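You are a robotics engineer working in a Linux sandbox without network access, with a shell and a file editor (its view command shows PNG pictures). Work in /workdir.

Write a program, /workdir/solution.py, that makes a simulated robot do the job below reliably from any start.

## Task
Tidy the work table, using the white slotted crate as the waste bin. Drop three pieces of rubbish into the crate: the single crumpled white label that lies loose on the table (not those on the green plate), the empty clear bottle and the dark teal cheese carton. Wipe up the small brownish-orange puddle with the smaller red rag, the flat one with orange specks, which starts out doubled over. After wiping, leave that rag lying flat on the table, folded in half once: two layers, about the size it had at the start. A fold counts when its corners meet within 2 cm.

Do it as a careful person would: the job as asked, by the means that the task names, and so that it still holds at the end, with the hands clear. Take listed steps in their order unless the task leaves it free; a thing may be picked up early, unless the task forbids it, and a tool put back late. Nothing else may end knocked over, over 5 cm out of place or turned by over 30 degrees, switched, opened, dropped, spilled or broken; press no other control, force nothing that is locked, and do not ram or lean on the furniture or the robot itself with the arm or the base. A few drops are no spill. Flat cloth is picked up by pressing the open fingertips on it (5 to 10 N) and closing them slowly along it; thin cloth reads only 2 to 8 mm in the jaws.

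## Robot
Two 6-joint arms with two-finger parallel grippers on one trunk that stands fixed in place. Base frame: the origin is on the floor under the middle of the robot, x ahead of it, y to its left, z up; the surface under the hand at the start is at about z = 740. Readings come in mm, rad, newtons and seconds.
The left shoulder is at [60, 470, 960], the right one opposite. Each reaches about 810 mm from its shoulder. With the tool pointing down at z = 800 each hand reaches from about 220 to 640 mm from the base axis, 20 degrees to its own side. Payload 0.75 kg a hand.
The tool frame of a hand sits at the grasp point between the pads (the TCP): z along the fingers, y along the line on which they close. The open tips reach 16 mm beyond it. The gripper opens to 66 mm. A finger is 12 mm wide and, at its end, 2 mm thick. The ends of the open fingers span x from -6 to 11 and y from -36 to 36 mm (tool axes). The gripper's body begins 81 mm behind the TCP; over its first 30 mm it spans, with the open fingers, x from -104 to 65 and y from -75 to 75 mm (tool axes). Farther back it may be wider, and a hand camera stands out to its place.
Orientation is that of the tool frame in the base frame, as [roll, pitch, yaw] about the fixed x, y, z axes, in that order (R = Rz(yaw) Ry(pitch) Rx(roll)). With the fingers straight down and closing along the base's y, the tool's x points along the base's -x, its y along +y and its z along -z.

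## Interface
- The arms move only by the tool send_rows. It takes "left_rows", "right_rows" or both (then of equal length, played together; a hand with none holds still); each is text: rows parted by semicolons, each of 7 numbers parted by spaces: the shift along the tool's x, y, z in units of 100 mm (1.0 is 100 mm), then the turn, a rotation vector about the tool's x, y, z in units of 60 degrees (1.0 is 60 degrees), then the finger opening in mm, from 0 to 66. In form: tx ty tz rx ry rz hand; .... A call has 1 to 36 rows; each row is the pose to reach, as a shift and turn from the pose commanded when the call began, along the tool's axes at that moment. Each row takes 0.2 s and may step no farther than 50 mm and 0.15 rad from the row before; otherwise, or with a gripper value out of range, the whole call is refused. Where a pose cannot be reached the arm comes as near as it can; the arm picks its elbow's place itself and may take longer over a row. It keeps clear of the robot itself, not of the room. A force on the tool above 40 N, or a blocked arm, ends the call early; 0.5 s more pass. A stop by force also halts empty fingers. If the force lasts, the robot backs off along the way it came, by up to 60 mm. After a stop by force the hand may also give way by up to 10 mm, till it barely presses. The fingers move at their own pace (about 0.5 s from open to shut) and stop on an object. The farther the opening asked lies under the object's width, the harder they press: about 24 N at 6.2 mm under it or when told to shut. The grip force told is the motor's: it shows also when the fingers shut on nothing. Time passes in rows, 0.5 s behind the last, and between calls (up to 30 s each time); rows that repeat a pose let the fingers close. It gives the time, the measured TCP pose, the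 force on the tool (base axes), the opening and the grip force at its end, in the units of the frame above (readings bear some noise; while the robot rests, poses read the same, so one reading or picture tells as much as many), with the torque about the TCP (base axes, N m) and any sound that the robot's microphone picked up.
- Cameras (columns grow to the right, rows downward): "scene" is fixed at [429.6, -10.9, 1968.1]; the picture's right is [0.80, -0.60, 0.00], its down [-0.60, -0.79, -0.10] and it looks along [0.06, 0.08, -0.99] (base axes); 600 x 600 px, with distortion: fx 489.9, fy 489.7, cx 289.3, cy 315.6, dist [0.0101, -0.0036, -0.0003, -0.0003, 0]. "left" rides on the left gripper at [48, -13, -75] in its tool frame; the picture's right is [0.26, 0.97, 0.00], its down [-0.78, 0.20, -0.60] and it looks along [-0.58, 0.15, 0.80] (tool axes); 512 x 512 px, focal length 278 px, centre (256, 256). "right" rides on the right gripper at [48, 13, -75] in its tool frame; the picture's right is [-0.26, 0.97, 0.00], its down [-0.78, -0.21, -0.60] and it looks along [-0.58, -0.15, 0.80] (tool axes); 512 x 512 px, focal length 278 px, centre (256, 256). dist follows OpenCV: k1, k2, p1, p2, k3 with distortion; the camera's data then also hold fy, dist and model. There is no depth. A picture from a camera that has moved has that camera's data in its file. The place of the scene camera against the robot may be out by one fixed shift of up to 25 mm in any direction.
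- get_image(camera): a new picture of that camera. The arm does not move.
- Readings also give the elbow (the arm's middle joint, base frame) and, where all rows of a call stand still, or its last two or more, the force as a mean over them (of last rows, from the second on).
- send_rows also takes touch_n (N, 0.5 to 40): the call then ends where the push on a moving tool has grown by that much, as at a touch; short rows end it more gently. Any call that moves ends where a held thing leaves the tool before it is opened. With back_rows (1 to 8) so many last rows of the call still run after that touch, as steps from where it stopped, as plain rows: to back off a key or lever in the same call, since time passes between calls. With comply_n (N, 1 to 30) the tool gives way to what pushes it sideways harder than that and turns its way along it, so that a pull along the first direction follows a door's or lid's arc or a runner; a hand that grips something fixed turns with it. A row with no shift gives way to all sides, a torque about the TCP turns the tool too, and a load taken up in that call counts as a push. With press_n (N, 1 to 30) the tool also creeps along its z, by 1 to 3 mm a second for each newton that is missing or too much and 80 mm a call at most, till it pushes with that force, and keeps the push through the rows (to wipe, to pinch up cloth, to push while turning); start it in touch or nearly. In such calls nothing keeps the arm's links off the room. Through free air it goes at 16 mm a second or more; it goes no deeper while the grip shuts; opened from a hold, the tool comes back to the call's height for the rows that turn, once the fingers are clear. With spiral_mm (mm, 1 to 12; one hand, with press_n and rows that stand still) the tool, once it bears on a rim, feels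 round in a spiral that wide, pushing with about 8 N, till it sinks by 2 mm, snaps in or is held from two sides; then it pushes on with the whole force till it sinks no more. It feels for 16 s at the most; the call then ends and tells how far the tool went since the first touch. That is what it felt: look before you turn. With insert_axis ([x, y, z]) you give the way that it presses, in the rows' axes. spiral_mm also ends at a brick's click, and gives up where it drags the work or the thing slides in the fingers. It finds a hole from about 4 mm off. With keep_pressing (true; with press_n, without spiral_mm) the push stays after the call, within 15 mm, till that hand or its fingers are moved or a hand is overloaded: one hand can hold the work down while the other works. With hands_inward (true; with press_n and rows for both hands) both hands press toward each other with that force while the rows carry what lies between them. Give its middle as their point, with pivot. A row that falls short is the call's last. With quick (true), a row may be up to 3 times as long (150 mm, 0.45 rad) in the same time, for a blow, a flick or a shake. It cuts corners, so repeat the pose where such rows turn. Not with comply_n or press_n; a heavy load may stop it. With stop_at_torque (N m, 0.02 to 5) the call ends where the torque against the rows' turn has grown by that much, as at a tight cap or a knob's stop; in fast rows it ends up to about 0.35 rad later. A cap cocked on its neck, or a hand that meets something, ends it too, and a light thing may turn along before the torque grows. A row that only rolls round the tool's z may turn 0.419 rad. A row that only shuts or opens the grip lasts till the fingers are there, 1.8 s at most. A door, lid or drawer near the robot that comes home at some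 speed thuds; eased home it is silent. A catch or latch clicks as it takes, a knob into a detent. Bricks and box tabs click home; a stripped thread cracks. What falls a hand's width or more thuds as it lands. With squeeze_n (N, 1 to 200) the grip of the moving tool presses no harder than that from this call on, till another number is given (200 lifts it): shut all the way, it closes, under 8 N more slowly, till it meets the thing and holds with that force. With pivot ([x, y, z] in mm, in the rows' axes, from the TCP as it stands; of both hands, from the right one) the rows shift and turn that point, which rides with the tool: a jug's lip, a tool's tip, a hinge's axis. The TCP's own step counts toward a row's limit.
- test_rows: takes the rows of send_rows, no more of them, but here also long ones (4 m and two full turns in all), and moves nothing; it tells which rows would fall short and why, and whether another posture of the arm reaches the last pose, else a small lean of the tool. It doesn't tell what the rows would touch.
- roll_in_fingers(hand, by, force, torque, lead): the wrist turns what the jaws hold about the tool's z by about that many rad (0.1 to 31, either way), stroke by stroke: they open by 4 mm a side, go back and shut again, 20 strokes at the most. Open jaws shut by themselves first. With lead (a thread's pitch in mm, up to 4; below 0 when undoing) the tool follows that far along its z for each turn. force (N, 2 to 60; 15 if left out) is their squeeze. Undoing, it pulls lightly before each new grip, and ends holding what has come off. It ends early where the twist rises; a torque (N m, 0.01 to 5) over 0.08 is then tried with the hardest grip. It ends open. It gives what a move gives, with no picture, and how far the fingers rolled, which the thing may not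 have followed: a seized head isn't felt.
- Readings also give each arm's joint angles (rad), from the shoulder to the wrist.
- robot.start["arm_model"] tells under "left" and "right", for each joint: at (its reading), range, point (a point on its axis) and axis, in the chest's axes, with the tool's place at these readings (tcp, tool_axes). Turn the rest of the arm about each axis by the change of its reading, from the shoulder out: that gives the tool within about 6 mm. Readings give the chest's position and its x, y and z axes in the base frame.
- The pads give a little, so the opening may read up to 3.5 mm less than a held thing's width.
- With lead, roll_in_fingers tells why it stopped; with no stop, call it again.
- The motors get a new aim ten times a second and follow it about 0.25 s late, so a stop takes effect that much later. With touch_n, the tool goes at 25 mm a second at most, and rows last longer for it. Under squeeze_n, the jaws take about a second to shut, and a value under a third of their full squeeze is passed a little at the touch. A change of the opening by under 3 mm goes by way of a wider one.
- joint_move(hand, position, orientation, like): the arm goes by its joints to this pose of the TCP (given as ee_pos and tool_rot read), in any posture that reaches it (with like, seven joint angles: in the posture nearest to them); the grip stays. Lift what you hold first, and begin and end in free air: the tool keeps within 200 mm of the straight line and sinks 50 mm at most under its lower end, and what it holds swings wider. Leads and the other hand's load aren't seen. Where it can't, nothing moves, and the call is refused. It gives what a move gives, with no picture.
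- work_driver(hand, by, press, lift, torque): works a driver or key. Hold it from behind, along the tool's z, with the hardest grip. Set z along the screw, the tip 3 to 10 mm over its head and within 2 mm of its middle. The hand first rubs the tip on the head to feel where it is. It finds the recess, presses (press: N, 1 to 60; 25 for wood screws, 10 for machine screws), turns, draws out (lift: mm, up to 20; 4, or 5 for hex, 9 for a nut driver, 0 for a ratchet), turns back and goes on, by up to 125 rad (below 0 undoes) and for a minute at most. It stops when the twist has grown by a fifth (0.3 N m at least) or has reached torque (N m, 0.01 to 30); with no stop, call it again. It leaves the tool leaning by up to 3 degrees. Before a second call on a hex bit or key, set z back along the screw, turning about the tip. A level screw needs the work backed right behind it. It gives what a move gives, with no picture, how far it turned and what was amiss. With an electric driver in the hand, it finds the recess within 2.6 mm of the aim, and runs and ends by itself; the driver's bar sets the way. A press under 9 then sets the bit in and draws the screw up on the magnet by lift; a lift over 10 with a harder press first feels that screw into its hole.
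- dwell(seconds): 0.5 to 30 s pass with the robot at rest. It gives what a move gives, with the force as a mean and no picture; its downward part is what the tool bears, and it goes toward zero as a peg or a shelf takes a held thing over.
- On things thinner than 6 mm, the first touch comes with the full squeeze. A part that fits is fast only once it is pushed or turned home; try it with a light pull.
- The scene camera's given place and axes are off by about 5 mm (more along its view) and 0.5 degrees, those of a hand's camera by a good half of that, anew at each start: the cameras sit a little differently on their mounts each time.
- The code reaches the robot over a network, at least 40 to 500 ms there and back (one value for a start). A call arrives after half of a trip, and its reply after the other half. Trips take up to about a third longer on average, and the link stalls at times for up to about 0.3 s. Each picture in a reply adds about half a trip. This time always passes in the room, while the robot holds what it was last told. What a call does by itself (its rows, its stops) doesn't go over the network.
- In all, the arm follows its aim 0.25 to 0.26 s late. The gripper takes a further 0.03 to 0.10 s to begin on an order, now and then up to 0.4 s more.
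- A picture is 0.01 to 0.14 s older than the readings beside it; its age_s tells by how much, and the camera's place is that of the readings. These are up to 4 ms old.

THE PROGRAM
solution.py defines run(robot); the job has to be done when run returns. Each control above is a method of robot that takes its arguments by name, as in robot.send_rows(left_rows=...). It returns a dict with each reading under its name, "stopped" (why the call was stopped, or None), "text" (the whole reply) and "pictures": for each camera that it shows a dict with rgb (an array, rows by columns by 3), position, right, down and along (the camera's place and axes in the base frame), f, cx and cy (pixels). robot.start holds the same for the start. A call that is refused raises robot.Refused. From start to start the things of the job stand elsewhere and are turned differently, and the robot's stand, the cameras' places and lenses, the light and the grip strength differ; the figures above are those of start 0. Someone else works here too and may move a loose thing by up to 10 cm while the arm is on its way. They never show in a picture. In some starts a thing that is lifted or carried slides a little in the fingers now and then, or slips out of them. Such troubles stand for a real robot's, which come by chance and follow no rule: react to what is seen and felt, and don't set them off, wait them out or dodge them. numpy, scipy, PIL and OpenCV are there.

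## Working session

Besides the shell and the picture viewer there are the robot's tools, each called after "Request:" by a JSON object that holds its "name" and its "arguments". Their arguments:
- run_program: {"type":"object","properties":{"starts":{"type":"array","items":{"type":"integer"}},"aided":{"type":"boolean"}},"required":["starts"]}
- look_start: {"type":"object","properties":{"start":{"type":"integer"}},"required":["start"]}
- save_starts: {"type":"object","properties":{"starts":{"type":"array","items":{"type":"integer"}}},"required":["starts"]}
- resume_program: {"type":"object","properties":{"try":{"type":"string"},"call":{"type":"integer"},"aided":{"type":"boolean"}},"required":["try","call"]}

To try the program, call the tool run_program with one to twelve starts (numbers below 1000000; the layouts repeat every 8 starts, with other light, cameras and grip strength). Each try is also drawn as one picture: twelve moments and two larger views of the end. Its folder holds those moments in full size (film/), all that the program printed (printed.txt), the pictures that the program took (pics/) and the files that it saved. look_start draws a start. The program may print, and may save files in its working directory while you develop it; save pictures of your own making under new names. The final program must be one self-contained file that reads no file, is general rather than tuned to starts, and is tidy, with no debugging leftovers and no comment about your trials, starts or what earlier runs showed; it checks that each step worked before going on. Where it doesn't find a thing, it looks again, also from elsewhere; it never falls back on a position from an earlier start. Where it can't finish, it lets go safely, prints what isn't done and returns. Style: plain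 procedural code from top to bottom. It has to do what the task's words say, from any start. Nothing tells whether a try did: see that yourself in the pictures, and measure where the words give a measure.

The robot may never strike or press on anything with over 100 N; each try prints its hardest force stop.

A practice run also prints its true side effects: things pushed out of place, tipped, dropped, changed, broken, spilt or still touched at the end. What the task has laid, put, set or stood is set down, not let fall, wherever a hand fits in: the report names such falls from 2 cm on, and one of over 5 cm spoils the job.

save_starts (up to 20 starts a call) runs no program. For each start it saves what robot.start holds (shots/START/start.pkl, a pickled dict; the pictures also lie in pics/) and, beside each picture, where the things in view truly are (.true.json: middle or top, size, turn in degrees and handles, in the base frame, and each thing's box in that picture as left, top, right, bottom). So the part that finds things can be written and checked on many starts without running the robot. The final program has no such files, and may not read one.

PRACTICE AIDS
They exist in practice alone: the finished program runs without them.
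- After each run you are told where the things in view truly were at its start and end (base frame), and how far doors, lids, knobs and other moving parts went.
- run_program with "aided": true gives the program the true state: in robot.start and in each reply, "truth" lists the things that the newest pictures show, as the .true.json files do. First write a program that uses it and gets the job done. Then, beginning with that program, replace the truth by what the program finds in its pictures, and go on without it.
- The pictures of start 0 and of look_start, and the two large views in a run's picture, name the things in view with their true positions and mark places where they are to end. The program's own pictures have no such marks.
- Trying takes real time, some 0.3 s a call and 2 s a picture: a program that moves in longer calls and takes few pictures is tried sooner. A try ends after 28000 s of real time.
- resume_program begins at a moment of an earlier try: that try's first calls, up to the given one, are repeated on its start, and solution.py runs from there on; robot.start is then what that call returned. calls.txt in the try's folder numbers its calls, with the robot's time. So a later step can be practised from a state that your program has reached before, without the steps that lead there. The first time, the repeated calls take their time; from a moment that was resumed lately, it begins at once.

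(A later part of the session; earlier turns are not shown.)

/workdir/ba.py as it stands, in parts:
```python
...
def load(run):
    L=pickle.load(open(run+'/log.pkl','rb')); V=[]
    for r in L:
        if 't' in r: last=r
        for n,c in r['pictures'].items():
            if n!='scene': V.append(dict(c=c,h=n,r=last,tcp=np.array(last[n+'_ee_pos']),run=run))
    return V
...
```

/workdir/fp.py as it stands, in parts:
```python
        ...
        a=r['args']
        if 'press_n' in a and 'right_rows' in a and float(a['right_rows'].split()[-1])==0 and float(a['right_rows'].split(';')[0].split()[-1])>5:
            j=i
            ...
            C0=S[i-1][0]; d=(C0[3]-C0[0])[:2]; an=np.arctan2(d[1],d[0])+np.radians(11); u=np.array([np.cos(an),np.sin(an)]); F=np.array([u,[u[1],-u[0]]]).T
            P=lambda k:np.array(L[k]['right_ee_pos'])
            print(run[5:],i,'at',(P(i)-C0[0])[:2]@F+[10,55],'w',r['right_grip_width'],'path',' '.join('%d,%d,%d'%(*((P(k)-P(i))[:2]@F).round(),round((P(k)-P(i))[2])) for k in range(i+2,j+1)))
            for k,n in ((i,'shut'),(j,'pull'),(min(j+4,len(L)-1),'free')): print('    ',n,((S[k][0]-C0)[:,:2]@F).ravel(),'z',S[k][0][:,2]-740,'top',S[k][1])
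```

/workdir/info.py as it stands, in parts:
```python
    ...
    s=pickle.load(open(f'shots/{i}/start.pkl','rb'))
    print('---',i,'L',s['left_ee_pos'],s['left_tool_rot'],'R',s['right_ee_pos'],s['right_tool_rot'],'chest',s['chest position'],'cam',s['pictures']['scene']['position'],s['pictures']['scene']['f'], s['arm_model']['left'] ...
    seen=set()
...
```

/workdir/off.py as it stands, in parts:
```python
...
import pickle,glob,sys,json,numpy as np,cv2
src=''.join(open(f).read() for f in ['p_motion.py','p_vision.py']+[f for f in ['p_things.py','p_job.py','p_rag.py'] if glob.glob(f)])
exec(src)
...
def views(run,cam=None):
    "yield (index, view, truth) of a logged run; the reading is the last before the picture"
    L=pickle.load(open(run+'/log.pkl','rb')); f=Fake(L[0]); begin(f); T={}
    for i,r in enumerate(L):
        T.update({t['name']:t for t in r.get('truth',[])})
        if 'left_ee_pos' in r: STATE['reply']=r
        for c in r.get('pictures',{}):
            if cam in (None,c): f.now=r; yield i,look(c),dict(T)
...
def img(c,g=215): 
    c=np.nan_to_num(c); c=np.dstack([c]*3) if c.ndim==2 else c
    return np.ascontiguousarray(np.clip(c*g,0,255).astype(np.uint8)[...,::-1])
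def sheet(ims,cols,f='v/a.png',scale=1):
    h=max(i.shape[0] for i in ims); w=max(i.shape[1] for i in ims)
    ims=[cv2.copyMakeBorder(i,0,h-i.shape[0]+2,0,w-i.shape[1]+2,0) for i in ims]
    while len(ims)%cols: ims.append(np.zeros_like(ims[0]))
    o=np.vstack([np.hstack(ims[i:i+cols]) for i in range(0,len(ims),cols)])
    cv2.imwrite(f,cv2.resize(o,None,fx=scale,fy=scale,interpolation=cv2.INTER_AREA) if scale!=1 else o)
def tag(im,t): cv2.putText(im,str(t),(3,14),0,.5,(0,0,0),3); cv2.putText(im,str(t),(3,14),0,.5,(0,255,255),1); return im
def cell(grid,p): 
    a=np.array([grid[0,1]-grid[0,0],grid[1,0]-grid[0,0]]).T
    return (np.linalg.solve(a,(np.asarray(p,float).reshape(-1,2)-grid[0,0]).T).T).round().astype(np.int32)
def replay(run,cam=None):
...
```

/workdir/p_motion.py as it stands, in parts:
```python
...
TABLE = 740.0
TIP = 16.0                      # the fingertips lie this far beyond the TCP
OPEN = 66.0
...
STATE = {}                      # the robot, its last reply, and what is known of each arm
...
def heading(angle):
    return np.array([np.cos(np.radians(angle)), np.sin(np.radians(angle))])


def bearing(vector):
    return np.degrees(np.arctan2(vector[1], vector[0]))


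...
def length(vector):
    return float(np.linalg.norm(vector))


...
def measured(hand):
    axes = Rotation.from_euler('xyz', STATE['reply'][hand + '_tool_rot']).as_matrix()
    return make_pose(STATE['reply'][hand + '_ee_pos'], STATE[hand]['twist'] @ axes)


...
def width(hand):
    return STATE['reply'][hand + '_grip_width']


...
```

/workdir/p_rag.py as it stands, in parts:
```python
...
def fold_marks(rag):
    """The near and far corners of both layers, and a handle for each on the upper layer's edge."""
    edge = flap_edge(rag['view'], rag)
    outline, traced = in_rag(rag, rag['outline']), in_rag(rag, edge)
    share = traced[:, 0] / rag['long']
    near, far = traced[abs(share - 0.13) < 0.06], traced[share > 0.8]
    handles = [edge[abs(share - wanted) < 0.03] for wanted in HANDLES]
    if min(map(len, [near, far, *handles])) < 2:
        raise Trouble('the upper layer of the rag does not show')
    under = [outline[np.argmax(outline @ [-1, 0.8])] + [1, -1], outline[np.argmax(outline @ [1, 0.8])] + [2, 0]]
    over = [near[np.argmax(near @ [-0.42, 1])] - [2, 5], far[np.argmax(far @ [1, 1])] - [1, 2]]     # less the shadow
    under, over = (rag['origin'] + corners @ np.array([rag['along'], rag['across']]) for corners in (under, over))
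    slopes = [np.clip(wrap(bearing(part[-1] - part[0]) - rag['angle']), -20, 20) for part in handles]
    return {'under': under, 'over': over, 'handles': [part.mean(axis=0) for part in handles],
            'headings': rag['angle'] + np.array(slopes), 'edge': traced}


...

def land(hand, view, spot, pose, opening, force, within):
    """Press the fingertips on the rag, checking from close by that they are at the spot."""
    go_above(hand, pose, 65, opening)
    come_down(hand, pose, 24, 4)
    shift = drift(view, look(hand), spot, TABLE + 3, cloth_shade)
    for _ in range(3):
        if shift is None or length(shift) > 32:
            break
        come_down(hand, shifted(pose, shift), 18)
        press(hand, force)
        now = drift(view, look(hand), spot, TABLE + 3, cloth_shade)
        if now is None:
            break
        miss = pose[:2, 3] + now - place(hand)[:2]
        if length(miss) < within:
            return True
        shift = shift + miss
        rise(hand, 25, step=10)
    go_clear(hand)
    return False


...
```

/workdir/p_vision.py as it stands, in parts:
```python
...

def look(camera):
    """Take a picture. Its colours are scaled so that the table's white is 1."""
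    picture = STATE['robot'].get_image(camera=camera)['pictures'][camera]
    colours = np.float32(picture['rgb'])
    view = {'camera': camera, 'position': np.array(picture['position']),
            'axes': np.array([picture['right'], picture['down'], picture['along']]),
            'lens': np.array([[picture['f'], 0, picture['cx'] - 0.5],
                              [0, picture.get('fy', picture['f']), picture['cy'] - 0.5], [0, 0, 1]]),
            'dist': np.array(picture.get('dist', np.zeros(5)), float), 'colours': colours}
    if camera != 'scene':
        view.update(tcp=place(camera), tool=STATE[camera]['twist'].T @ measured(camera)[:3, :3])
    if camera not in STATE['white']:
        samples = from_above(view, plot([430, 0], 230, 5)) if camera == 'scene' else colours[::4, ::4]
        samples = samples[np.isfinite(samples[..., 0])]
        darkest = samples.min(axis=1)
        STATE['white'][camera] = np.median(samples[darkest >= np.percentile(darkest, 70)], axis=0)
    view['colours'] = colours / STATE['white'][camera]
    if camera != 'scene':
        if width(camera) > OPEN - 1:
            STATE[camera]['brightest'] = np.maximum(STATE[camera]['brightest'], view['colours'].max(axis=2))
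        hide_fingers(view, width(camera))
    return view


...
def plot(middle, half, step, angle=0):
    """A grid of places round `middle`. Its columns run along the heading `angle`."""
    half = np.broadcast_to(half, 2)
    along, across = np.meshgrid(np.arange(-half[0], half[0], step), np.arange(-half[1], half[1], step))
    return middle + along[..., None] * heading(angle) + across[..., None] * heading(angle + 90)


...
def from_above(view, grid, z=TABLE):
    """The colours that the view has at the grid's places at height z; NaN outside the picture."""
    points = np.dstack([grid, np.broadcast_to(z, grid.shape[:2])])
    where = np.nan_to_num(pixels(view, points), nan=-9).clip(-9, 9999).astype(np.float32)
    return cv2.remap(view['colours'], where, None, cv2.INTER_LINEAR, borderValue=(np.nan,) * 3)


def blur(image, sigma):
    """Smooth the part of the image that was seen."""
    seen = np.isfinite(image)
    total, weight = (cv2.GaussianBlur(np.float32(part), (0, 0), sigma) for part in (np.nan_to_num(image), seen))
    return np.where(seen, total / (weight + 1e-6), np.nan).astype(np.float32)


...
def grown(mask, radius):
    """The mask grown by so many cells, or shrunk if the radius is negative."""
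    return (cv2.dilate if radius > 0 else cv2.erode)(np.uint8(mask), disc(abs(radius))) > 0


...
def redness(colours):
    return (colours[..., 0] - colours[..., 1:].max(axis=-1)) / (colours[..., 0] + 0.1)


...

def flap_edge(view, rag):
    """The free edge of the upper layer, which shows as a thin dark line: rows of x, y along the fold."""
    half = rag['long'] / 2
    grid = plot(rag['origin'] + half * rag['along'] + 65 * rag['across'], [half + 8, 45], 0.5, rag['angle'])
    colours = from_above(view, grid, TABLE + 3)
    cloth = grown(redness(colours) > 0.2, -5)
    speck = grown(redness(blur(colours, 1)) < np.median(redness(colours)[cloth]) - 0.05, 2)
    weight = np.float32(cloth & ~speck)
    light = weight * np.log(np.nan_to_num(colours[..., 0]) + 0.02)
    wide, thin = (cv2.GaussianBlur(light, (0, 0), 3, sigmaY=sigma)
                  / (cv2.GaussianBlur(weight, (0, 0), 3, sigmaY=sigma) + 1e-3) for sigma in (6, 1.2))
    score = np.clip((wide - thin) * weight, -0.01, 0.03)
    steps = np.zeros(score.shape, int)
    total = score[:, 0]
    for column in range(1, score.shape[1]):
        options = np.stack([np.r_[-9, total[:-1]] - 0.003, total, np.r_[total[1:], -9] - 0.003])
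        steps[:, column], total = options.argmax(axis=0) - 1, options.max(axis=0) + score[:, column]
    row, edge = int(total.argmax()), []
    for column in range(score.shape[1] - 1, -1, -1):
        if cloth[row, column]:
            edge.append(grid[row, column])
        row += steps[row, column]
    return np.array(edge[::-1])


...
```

Request:
{"name": "run_program", "arguments": {"starts": [18,20,21,24], "aided": true}}

```text
start 18: the program ran to its end; ended at 643 s after 366 calls; force stops 0; side effects: none; picture: runs/023_start18/film.png
truly, at the start (base frame, mm): crumpled label middle [360.0, 250.0, 742.0], its own corners [[342.0, 270.0, 740.0], [338.0, 233.0, 742.0], [378.0, 230.0, 742.0], [382.0, 266.0, 740.0]], 100% lying open; slotted crate middle [751.0, 270.0, 812.0], turned 91.0 degrees; empty bottle middle [428.0, 197.0, 817.0], turned -171.0 degrees; cheese carton middle [320.0, 150.0, 757.0], turned -90.0 degrees; small rag middle [380.0, 30.0, 742.0], its own corners [[278.0, 26.0, 740.0], [300.0, 30.0, 743.0], [465.0, -14.0, 744.0], [446.0, -42.0, 740.0]], 69% lying open; white work table top [587.0, -34.0, 740.0], turned -90.0 degrees; bottle cap middle [428.0, 197.0, 888.0], turned -171.0 degrees; glue cap middle [461.0, -221.0, 753.0], turned -57.0 degrees; paper label middle [526.0, -125.0, 750.0], its own corners [[505.0, -142.0, 756.0], [510.0, -103.0, 756.0], [548.0, -107.0, 746.0], [543.0, -147.0, 745.0]], 100% lying open; paper label middle [542.0, -92.0, 751.0], its own corners [[557.0, -115.0, 745.0], [565.0, -76.0, 748.0], [528.0, -70.0, 762.0], [518.0, -107.0, 753.0]], 100% lying open; paper label middle [540.0, -102.0, 751.0], its own corners [[516.0, -91.0, 761.0], [552.0, -76.0, 752.0], [566.0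, -113.0, 746.0], [528.0, -127.0, 749.0]], 100% lying open; paper label middle [537.0, -156.0, 748.0], its own corners [[516.0, -138.0, 753.0], [520.0, -178.0, 753.0], [559.0, -174.0, 746.0], [554.0, -134.0, 743.0]], 100% lying open; paper label middle [545.0, -169.0, 748.0], its own corners [[521.0, -154.0, 751.0], [531.0, -193.0, 753.0], [569.0, -183.0, 746.0], [559.0, -144.0, 745.0]], 100% lying open; paper label middle [554.0, -143.0, 745.0], its own corners [[566.0, -169.0, 744.0], [529.0, -155.0, 750.0], [543.0, -118.0, 746.0], [580.0, -132.0, 743.0]], 100% lying open; paper label middle [565.0, -113.0, 745.0], its own corners [[575.0, -139.0, 744.0], [591.0, -102.0, 744.0], [554.0, -87.0, 749.0], [539.0, -124.0, 748.0]], 100% lying open; paper label middle [567.0, -119.0, 746.0], its own corners [[545.0, -137.0, 746.0], [585.0, -141.0, 744.0], [589.0, -101.0, 745.0], [549.0, -98.0, 749.0]], 100% lying open
truly, at the end (base frame, mm): crumpled label middle [662.0, 260.0, 754.0], its own corners [[651.0, 263.0, 770.0], [665.0, 263.0, 752.0], [644.0, 257.0, 749.0], [675.0, 255.0, 753.0]], 29% lying open; slotted crate middle [751.0, 270.0, 812.0], turned 91.0 degrees; empty bottle middle [812.0, 272.0, 774.0], turned -88.0 degrees; cheese carton middle [685.0, 297.0, 780.0], turned 163.0 degrees; small rag middle [266.0, -201.0, 745.0], its own corners [[222.0, -284.0, 745.0], [218.0, -263.0, 743.0], [354.0, -175.0, 744.0], [339.0, -214.0, 740.0]], 55% lying open; white work table top [587.0, -34.0, 740.0], turned -90.0 degrees; large rag middle [320.0, -470.0, 751.0], its own corners [[279.0, -373.0, 740.0], [336.0, -566.0, 740.0], [389.0, -546.0, 740.0], [337.0, -371.0, 740.0]], 43% lying open; paper strip middle [551.0, -381.0, 740.0], its own corners [[562.0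, -374.0, 741.0], [522.0, -384.0, 740.0], [524.0, -391.0, 740.0], [578.0, -381.0, 741.0]], 100% lying open; glue cap middle [461.0, -221.0, 753.0], turned -57.0 degrees
Not done: folding the rag: the corners of the rag are 60 and 46 mm apart
TRUE [ 11. -18.  37. -19.] = [21. 42.] top 758 open 0.55 calls 367 cpu 40

start 20: the program ran to its end; ended at 584 s after 339 calls; force stops 3, the hardest at 40 N; side effects: none; picture: runs/023_start20/film.png
truly, at the start (base frame, mm): crumpled label middle [360.0, 350.0, 742.0], its own corners [[342.0, 370.0, 740.0], [338.0, 334.0, 742.0], [378.0, 330.0, 742.0], [382.0, 366.0, 740.0]], 100% lying open; slotted crate middle [716.0, 372.0, 812.0], turned -90.0 degrees; empty bottle middle [411.0, 251.0, 817.0], turned 167.0 degrees; cheese carton middle [320.0, 250.0, 757.0], turned -90.0 degrees; small rag middle [380.0, 130.0, 742.0], its own corners [[278.0, 126.0, 740.0], [300.0, 130.0, 743.0], [465.0, 86.0, 744.0], [446.0, 58.0, 740.0]], 69% lying open; white work table top [588.0, 67.0, 740.0], turned -90.0 degrees; bottle cap middle [411.0, 251.0, 888.0], turned 167.0 degrees; large rag middle [320.0, -370.0, 751.0], its own corners [[279.0, -273.0, 740.0], [336.0, -466.0, 740.0], [389.0, -445.0, 740.0], [337.0, -270.0, 740.0]], 43% lying open; paper strip middle [551.0, -281.0, 740.0], its own corners [[562.0, -274.0, 741.0], [522.0, -284.0, 740.0], [524.0, -290.0, 740.0], [578.0, -281.0, 741.0]], 100% lying open; label sheet middle [701.0, -394.0, 741.0], its own corners [[560.0, -267.0, 740.0], [530.0, -475.0, 740.0], [840.0, -520.0, 746.0], [870.0, -313.0, 751.0]], 100% lying open; paper strip middle [706.0, -343.0, 741.0], its own corners [[593.0, -338.0, 741.0], [593.0, -341.0, 741.0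], [815.0, -360.0, 744.0], [767.0, -340.0, 741.0]], 100% lying open
truly, at the end (base frame, mm): crumpled label middle [637.0, 353.0, 751.0], its own corners [[638.0, 333.0, 745.0], [644.0, 353.0, 756.0], [639.0, 351.0, 761.0], [626.0, 366.0, 747.0]], 28% lying open; slotted crate middle [715.0, 370.0, 812.0], turned -90.0 degrees; empty bottle middle [681.0, 454.0, 769.0], turned -87.0 degrees; cheese carton middle [746.0, 296.0, 762.0], turned -24.0 degrees; small rag middle [319.0, -113.0, 744.0], its own corners [[248.0, -166.0, 741.0], [244.0, -144.0, 743.0], [392.0, -153.0, 743.0], [379.0, -148.0, 740.0]], 54% lying open; white work table top [588.0, 67.0, 740.0], turned -90.0 degrees; large rag middle [320.0, -370.0, 751.0], its own corners [[279.0, -273.0, 740.0], [336.0, -466.0, 740.0], [389.0, -445.0, 740.0], [337.0, -270.0, 740.0]], 43% lying open; bottle cap middle [609.0, 451.0, 769.0], turned -87.0 degrees
Not done: folding the rag: the corners of the rag are 20 and 29 mm apart
TRUE [  3. -22.  11.   9.] = [22. 14.] top 759 open 0.54 calls 340 cpu 38

start 21: the program ran to its end; ended at 423 s after 250 calls; force stops 6, the hardest at 40 N; side effects: none; picture: runs/023_start21/film.png
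truly, at the start (base frame, mm): crumpled label middle [360.0, 200.0, 742.0], its own corners [[342.0, 220.0, 740.0], [338.0, 183.0, 742.0], [378.0, 180.0, 742.0], [382.0, 216.0, 740.0]], 100% lying open; slotted crate middle [708.0, 359.0, 812.0], turned -61.0 degrees; empty bottle middle [521.0, 8.0, 817.0], turned 78.0 degrees; cheese carton middle [320.0, 100.0, 757.0], turned -90.0 degrees; small rag middle [380.0, -20.0, 742.0], its own corners [[278.0, -24.0, 740.0], [300.0, -20.0, 743.0], [465.0, -64.0, 744.0], [446.0, -92.0, 740.0]], 69% lying open; white work table top [587.0, -84.0, 740.0], turned -90.0 degrees; bottle cap middle [521.0, 8.0, 888.0], turned 78.0 degrees; glue cap middle [461.0, -271.0, 753.0], turned -57.0 degrees; paper label middle [526.0, -175.0, 750.0], its own corners [[505.0, -192.0, 756.0], [510.0, -153.0, 756.0], [548.0, -157.0, 746.0], [543.0, -197.0, 745.0]], 100% lying open; paper label middle [540.0, -152.0, 751.0], its own corners [[516.0, -141.0, 761.0], [552.0, -126.0, 752.0], [566.0, -163.0, 746.0], [528.0, -177.0, 749.0]], 100% lying open; paper label middle [542.0, -142.0, 751.0], its own corners [[557.0, -165.0, 745.0], [565.0, -126.0, 748.0], [528.0, -120.0, 762.0], [518.0, -157.0, 753.0]], 100% lying open
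truly, at the end (base frame, mm): crumpled label middle [668.0, 348.0, 752.0], its own corners [[668.0, 343.0, 758.0], [663.0, 358.0, 750.0], [665.0, 355.0, 745.0], [679.0, 342.0, 754.0]], 22% lying open; slotted crate middle [710.0, 365.0, 812.0], turned -61.0 degrees; empty bottle middle [778.0, 397.0, 822.0], turned 118.0 degrees; cheese carton middle [581.0, 287.0, 774.0], turned -38.0 degrees; small rag middle [312.0, -205.0, 743.0], its own corners [[214.0, -216.0, 743.0], [225.0, -208.0, 743.0], [388.0, -261.0, 744.0], [387.0, -263.0, 740.0]], 60% lying open; white work table top [587.0, -84.0, 740.0], turned -90.0 degrees; large rag middle [320.0, -520.0, 751.0], its own corners [[279.0, -423.0, 740.0], [336.0, -616.0, 740.0], [389.0, -596.0, 740.0], [337.0, -421.0, 740.0]], 43% lying open; paper strip middle [551.0, -431.0, 740.0], its own corners [[562.0, -424.0, 741.0], [522.0, -434.0, 740.0], [524.0, -441.0, 740.0], [578.0, -431.0, 741.0]], 100% lying open; glue cap middle [461.0, -271.0, 753.0], turned -57.0 degrees
TRUE [10. -9.  1. -2.] = [14.  5.] top 756 open 0.6 calls 251 cpu 26

start 24: the program ran to its end; ended at 552 s after 344 calls; force stops 0; side effects: none; picture: runs/023_start24/film.png
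truly, at the start (base frame, mm): crumpled label middle [360.0, 200.0, 742.0], its own corners [[342.0, 220.0, 740.0], [338.0, 183.0, 742.0], [378.0, 180.0, 742.0], [382.0, 216.0, 740.0]], 100% lying open; slotted crate middle [785.0, 331.0, 812.0], turned -6.0 degrees; empty bottle middle [432.0, 248.0, 817.0], turned -44.0 degrees; cheese carton middle [320.0, 100.0, 757.0], turned -90.0 degrees; small rag middle [380.0, -20.0, 742.0], its own corners [[278.0, -24.0, 740.0], [300.0, -20.0, 743.0], [465.0, -64.0, 744.0], [446.0, -92.0, 740.0]], 69% lying open; white work table top [587.0, -84.0, 740.0], turned -90.0 degrees; bottle cap middle [432.0, 248.0, 888.0], turned -44.0 degrees; glue cap middle [461.0, -271.0, 753.0], turned -57.0 degrees; paper label middle [526.0, -175.0, 750.0], its own corners [[505.0, -192.0, 756.0], [510.0, -153.0, 756.0], [548.0, -157.0, 746.0], [543.0, -197.0, 745.0]], 100% lying open; paper label middle [542.0, -142.0, 751.0], its own corners [[557.0, -165.0, 745.0], [565.0, -126.0, 748.0], [528.0, -120.0, 762.0], [518.0, -157.0, 753.0]], 100% lying open; paper label middle [540.0, -152.0, 751.0], its own corners [[516.0, -141.0, 761.0], [552.0, -126.0, 752.0], [566.0, -163.0, 746.0], [528.0, -177.0, 749.0]], 100% lying open; paper label middle [537.0, -206.0, 748.0], its own corners [[516.0, -188.0, 753.0], [520.0, -228.0, 753.0], [559.0, -224.0, 746.0], [554.0, -184.0, 743.0]], 100% lying open; paper label middle [545.0, -219.0, 748.0], its own corners [[521.0, -204.0, 751.0], [531.0, -243.0, 753.0], [569.0, -233.0, 746.0], [559.0, -194.0, 745.0]], 100% lying open; paper label middle [554.0, -193.0, 745.0], its own corners [[566.0, -219.0, 744.0], [529.0, -205.0, 750.0], [543.0, -168.0, 746.0], [580.0, -182.0, 743.0]], 100% lying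 open; paper label middle [565.0, -163.0, 745.0], its own corners [[575.0, -189.0, 744.0], [591.0, -152.0, 744.0], [554.0, -137.0, 749.0], [539.0, -174.0, 748.0]], 100% lying open; paper label middle [581.0, -115.0, 750.0], its own corners [[608.0, -107.0, 750.0], [573.0, -89.0, 759.0], [554.0, -123.0, 751.0], [589.0, -141.0, 743.0]], 100% lying open
truly, at the end (base frame, mm): crumpled label middle [764.0, 387.0, 755.0], its own corners [[767.0, 374.0, 745.0], [780.0, 400.0, 751.0], [743.0, 394.0, 745.0], [759.0, 385.0, 778.0]], 47% lying open; slotted crate middle [775.0, 332.0, 812.0], turned -5.0 degrees; empty bottle middle [710.0, 249.0, 769.0], turned -18.0 degrees; cheese carton middle [858.0, 445.0, 762.0], turned -2.0 degrees; small rag middle [261.0, -245.0, 744.0], its own corners [[204.0, -323.0, 748.0], [213.0, -301.0, 749.0], [349.0, -219.0, 751.0], [341.0, -262.0, 740.0]], 59% lying open; white work table top [587.0, -84.0, 740.0], turned -90.0 degrees; large rag middle [320.0, -520.0, 751.0], its own corners [[279.0, -423.0, 740.0], [336.0, -616.0, 740.0], [389.0, -596.0, 740.0], [337.0, -421.0, 740.0]], 43% lying open; paper strip middle [551.0, -431.0, 740.0], its own corners [[562.0, -424.0, 741.0], [522.0, -434.0, 740.0], [524.0, -441.0, 740.0], [578.0, -431.0, 741.0]], 100% lying open; glue cap middle [461.0, -271.0, 753.0], turned -57.0 degrees
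Not done: folding the rag: the corners of the rag are 53 and 45 mm apart
TRUE [ 20. -13.  31. -31.] = [24. 45.] top 759 open 0.59 calls 345 cpu 35
```

```bash
cd /workdir
python fp.py runs/023_start18 | head -12; python fp.py runs/023_start20 | head -12;  python fp.py runs/023_start21 | head -12; python fp.py runs/023_start24 | head -12; grep -h "calibrate(right" runs/02[23]_start*/note.txt | cut -c1-90
```

```text
023_start18 162 at [85. 39.] w 2.2 path -2,4,8 -5,6,10 -10,10,8 -11,12,8 -13,12,7
     shut [ 7. 10.  6.  9. -0.  4. -3.  3.] z [11.  6.  4.  0.] top 756.0
     pull [  2.  35.  -1.  30. -10.  -7.  -9.  -7.] z [11.  7.  4.  0.] top 763.0
     free [  4.  38.  -3.  29. -11.  -9.  -9.  -7.] z [7. 6. 5. 0.] top 761.0
023_start18 193 at [81. 36.] w 2.2 path -3,4,8 -5,3,11 -10,5,9 -11,6,8
     shut [ 7. 12.  7. 11.  0.  3. -5.  2.] z [12.  6.  5.  0.] top 758.0
     pull [  0.  27.  -1.  24.  -8.  -7. -10.  -5.] z [14. 11.  4.  0.] top 767.0
     free [ -2.  27.  -5.  22.  -9.  -8. -10.  -5.] z [6. 5. 4. 0.] top 761.0
023_start18 223 at [82. 33.] w 2.2 path -2,3,10 -5,3,10 -10,4,9 -11,4,8
     shut [ 9. 13.  8. 12.  2.  1. -0.  1.] z [15. 10.  4.  0.] top 758.0
     pull [ 0. 21. -1. 19. -2. -6. -0. -4.] z [16. 12.  4.  0.] top 767.0
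     free [ 1. 25. -2. 22. -2. -7. -0. -5.] z [6. 4. 4. 0.] top 760.0
023_start20 177 at [92. 32.] w 1.2 path 0,6,3 -5,10,6 -9,12,7 -12,12,6
     shut [ 5.  9.  5. 10.  0.  2.  0.  0.] z [7. 9. 4. 0.] top 754.0
     pull [  6.  16.  -7.  14. -20.  35.   0.   0.] z [4. 3. 4. 0.] top 759.0
     free [  4.  13. -10.   7. -20.  35.   0.   0.] z [3. 3. 4. 0.] top 756.0
023_start20 207 at [81. 39.] w 1.6 path 1,7,5 -1,6,6 -3,4,8 -6,7,7
     shut [ 5.  6.  4. 11.  0.  0.  0.  0.] z [14.  6.  4.  0.] top 757.0
     pull [-2. 15. -2. 19. -2. -3. -2. -3.] z [14.  6.  4.  0.] top 761.0
     free [-1. 17. -3. 18. -2. -3. -2. -3.] z [6. 3. 4. 0.] top 756.0
023_start20 230 at [83. 40.] w 1.8 path 0,7,5 0,6,7 -5,7,7
     shut [ 7. 14.  5. 15. -1.  1. -3.  1.] z [9. 6. 4. 0.] top 758.0
     pull [ 3. 26.  1. 25. -3.  0. -5. -1.] z [9. 5. 4. 0.] top 759.0
     free [ 1. 26. -2. 21. -2. -1. -4. -1.] z [1. 3. 4. 0.] top 757.0
023_start21 238 at [89. 43.] w 1.5 path -9,0,13 -10,5,11 -11,8,8 -11,10,7
     shut [ 8. 12.  6. 13.  1. -0.  1. -0.] z [10.  6.  5.  0.] top 756.0
     pull [  1.  12.  -9.  14. -11.  22.   1.  -4.] z [ 4. 11.  4.  0.] top 760.0
     free [ -0.  11.  -9.  12. -10.  23.   1.  -4.] z [3. 3. 4. 0.] top 756.0
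023_start24 158 at [91. 38.] w 1.8 path -5,1,11 -8,6,10 -10,10,8 -12,11,7
     shut [ 8.  7.  9. -1. -1.  2. -4.  2.] z [19. 25.  5.  0.] top 765.0
     pull [  3.  34.  -1.  19. -11. -15.  -8. -12.] z [18. 32.  5.  0.] top 772.0
     free [  1.  33.  -4.  28. -11. -15.  -8. -12.] z [ 8. 11.  4.  0.] top 760.0
023_start24 180 at [88. 37.] w 1.8 path -5,2,11 -8,3,12 -12,6,9 -13,7,9
     shut [ 8. 13.  7.  7.  2. -1.  0.  0.] z [15. 26.  5.  0.] top 766.0
     pull [ -2.  30.  -6.  16. -10.  -7. -11.  -4.] z [ 8. 32.  8.  0.] top 772.0
     free [ -6.  26. -12.  25. -10.  -7. -10.  -4.] z [9. 6. 7. 0.] top 759.0
023_start24 253 at [88. 40.] w 1.8 path -5,0,13 -9,4,11 -11,6,9 -12,9,8
     shut [ 8. 13.  8.  9.  1. -1. -2. -0.] z [ 8. 15.  7.  0.] top 757.0
     pull [  1.  34.  -3.  27. -11. -11. -10.  -8.] z [ 9. 13. 14.  9.] top 762.0
     free [  2.  35.  -3.  29.  -9. -12.  -8.  -8.] z [ 6.  4. 11.  5.] top 756.0
108 t184 calibrate(right) -> True [-0.9  0.  -0. ] [-3.2 -1.7  1.9]
163 t221 calibrate(right) -> True [-0.6 -0.9 -0. ] [-6.4  2.8  2.6]
99 t179 calibrate(right) -> True [-0.5  0.4 -0. ] [-0.9  0.2 -2.4]
100 t203 calibrate(right) -> True [1.4 1.4 0. ] [ 0.6 -2.  -2.9]
121 t231 calibrate(right) -> True [-0.2 -3.3 -0. ] [ 0.1 -2.7  0.7]
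136 t243 calibrate(right) -> True [ 0.3 -0.1 -0. ] [-6.2  2.   5.8]
157 t274 calibrate(right) -> True [-0.4 -0.8 -0. ] [ 1.  -2.2  1.6]
124 t204 calibrate(right) -> True [-1.1 -0.8 -0. ] [-4.8 -5.8  3.8]
```

```bash
cd /workdir && cat > pv.py <<'E'
# usage: pv.py run... -> picture before the first pinch of each run, fingertips marked
from off import *
ims=[]
for run in sys.argv[1:]:
    L=pickle.load(open(run+'/log.pkl','rb'))
    I=[i for i,r in enumerate(L) if 'press_n' in r['args'] and 'right_rows' in r['args'] and float(r['args']['right_rows'].split()[-1])==0 and float(r['args']['right_rows'].split(';')[0].split()[-1])>5][0]
    for i,v,T in replay(run,'right'):
        if i==I-1: break
    P=measured('right'); tips=P[:3,3]+TIP*P[:3,2]; d=P[:3,1]*(1 if P[1,1]<0 else -1)
    R2=STATE['right']['twist']@Rotation.from_euler('xyz',L[I]['right_tool_rot']).as_matrix(); d2=R2[:,1]*(1 if R2[1,1]<0 else -1)
    g=plot(tips[:2],(38,34),.3,bearing(d)+90); C=from_above(dict(v,colours=v['whole']),g,743); R=C[...,0]; med=np.nanmedian(R[redness(C)>.4]); im=img(np.dstack([(R/med-.35)/1.1]*3),255); im[~(redness(C)>.25)]=(120,60,0)
    for s in(-1,1): cv2.polylines(im,[cell(g,[tips[:2]+s*10.5*d[:2]+a*P[:2,0] for a in(-6,6)])],False,(0,255,0))
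    ims.append(tag(im,'%s w%.1f g%d'%(run[5:].replace('_start',':'),L[I]['right_grip_width'],L[I]['right_grip_force'])))
    print(run[5:],'roll %.1f -> %.1f pitch %.1f'%(np.degrees(d[2]),np.degrees(d2[2]),np.degrees(P[2,0])),'z %.1f'%(tips[2]-740),'Fz',L[I-2]['right_contact_force'][2],L[I]['right_contact_force'][2],'w',L[I]['right_grip_width'],'move',((np.array(L[I]['right_ee_pos'])-P[:3,3])@np.array([d,P[:3,0],[0,0,1]]).T))
sheet(ims,5)
E
python pv.py runs/023_start{18,24,20,21} runs/022_start? runs/021_start[034] runs/020_start?
```

```text
023_start18 roll 0.2 -> -0.1 pitch -0.4 z 3.3 Fz 10.1 9.0 w 2.2 move [-1.  -1.9 -0.2]
023_start24 roll 0.4 -> -0.2 pitch -0.2 z 2.4 Fz 10.6 9.5 w 1.8 move [-1.9 -1.3  0.2]
023_start20 roll 1.3 -> 1.0 pitch -0.4 z 3.8 Fz 9.1 10.2 w 1.2 move [-1.4 -1.3 -0.2]
023_start21 roll -0.0 -> -0.3 pitch 0.2 z 1.9 Fz 9.6 9.9 w 1.5 move [-1.9 -1.6  0.2]
022_start4 roll 1.4 -> 1.2 pitch -0.9 z 4.0 Fz 9.5 9.8 w 1.5 move [-0.9 -1.6 -0.4]
022_start5 roll -0.0 -> -0.2 pitch -0.3 z 2.2 Fz 9.0 9.3 w 1.3 move [-1.7 -1.  -0.3]
022_start6 roll 0.2 -> -0.1 pitch -0.7 z 3.1 Fz 9.5 11.9 w 1.3 move [-1.  -1.5 -0.2]
022_start7 roll 0.2 -> -0.1 pitch -0.5 z 1.5 Fz 11.2 10.0 w 1.3 move [-0.8 -1.6 -0.2]
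021_start0 roll 1.3 -> 0.9 pitch -0.3 z 2.8 Fz 11.4 10.5 w 1.5 move [-1.2 -2.4 -0.4]
021_start3 roll 1.2 -> 0.8 pitch -0.2 z 3.5 Fz 9.8 10.3 w 1.4 move [-1.6 -1.3 -0.2]
021_start4 roll 2.4 -> 2.3 pitch -0.4 z 3.8 Fz 8.8 8.6 w 1.5 move [-1.9 -1.1 -0.4]
020_start1 roll 1.2 -> 0.7 pitch 0.0 z 2.1 Fz 9.0 9.5 w 1.1 move [-2.1 -1.1  0. ]
020_start8 roll 1.3 -> 0.6 pitch 0.2 z 2.9 Fz 8.6 8.5 w 1.4 move [-2.7 -2.1 -0.5]
```

View /workdir/v/a.png

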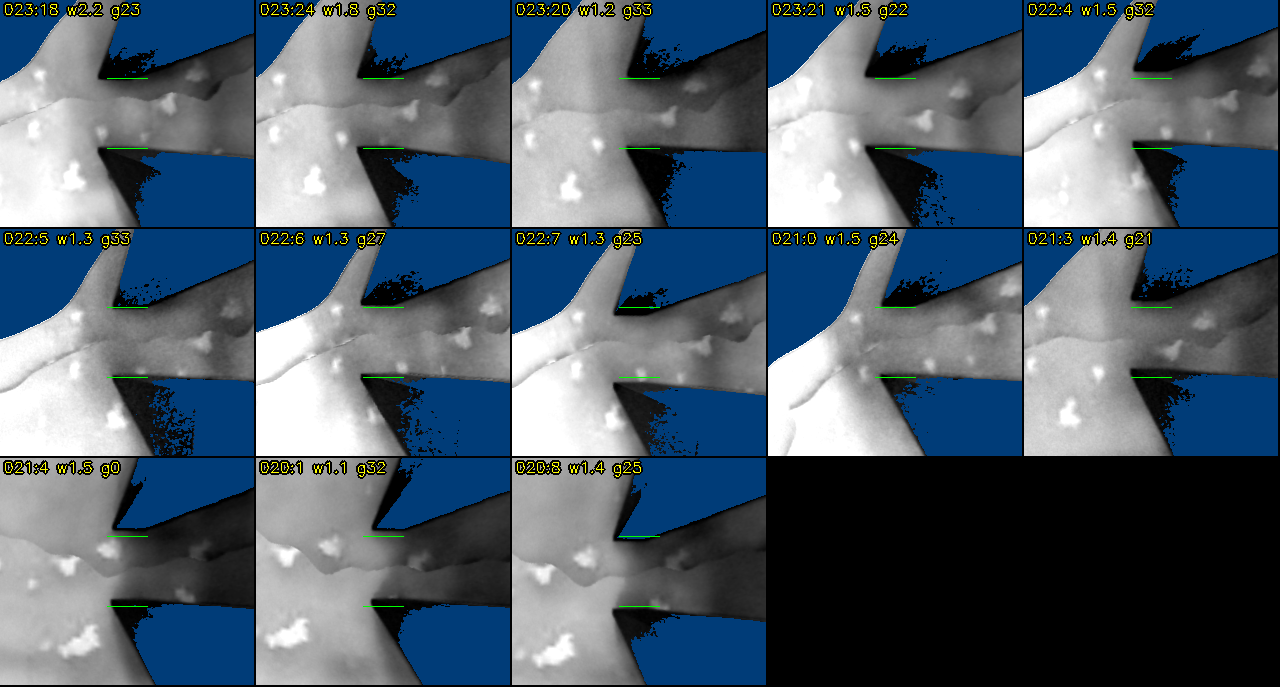

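```bash
cd /workdir
python - <<'E'
s=open('p_vision.py').read()
a=s.index('def flap_edge'); b=s.index("    cloth = grown(redness(colours) > 0.2, -5)")
s=s[:a]+'''def flap_edge(view, grid):
    """The free edge of the rag's upper layer, a thin dark line along the grid: rows of x, y."""
    colours = from_above(view, grid, TABLE + 3)
'''+s[b:]
s=s.replace('''def look(camera):''','''def look(camera, with_fingers=False):''').replace("    if camera != 'scene':\n        if width(camera) > OPEN - 1:","    if camera != 'scene' and not with_fingers:\n        if width(camera) > OPEN - 1:")
open('p_vision.py','w').write(s)
s=open('p_rag.py').read()
s=s.replace("""    edge = flap_edge(rag['view'], rag)
""","""    middle = rag['origin'] + rag['long'] / 2 * rag['along'] + 65 * rag['across']
    edge = flap_edge(rag['view'], plot(middle, (rag['long'] / 2 + 8, 45), 0.5, rag['angle']))
""")
s=s.replace('''def land(''','''def edge_beyond_finger(hand, view, outwards):
    """How far the upper layer reaches past the finger that stands on it; None if that does not show."""
    pose = measured(hand)
    tips = (pose[:3, 3] + TIP * pose[:3, 2])[:2]
    grid = plot(tips, (34, 17), 0.25, bearing(outwards) + 90)
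    edge = flap_edge(view, grid).reshape(-1, 2) - tips
    edge = edge[abs(edge @ heading(bearing(outwards) + 90)) < 6] @ outwards
    under_tips = np.linalg.norm(grid - tips - ((grid - tips) @ outwards)[..., None] * outwards, axis=-1) < 3
    cloth = grown(redness(blur(from_above(view, grid, TABLE + 3), 1.5)) > 0.3, -1) & under_tips
    if len(edge) < 20 or cloth.sum() < 500:
        return None
    return np.median(edge) - np.percentile((grid[cloth] - tips) @ outwards, 1)


def land(''',1)
open('p_rag.py','w').write(s)
s=open('pv.py').read()
s=s.replace("    ims.append(tag(","    w=dict(v,colours=v['whole']); o=d[:2]/length(d[:2]); e=edge_beyond_finger('right',w,o); E=flap_edge(w,plot(tips[:2],(34,17),.25,bearing(o)+90))\n    for p in cell(g,E[::6]): cv2.circle(im,tuple(p),1,(0,0,255),-1)\n    cv2.putText(im,'inset %.1f'%(e or -99),(3,215),0,.5,(0,200,255),2)\n    ims.append(tag(")
open('pv.py','w').write(s)
E
python pv.py runs/023_start{18,24,20,21} runs/022_start? runs/021_start[034] runs/020_start? >/dev/null
```

```text
(no output)
```

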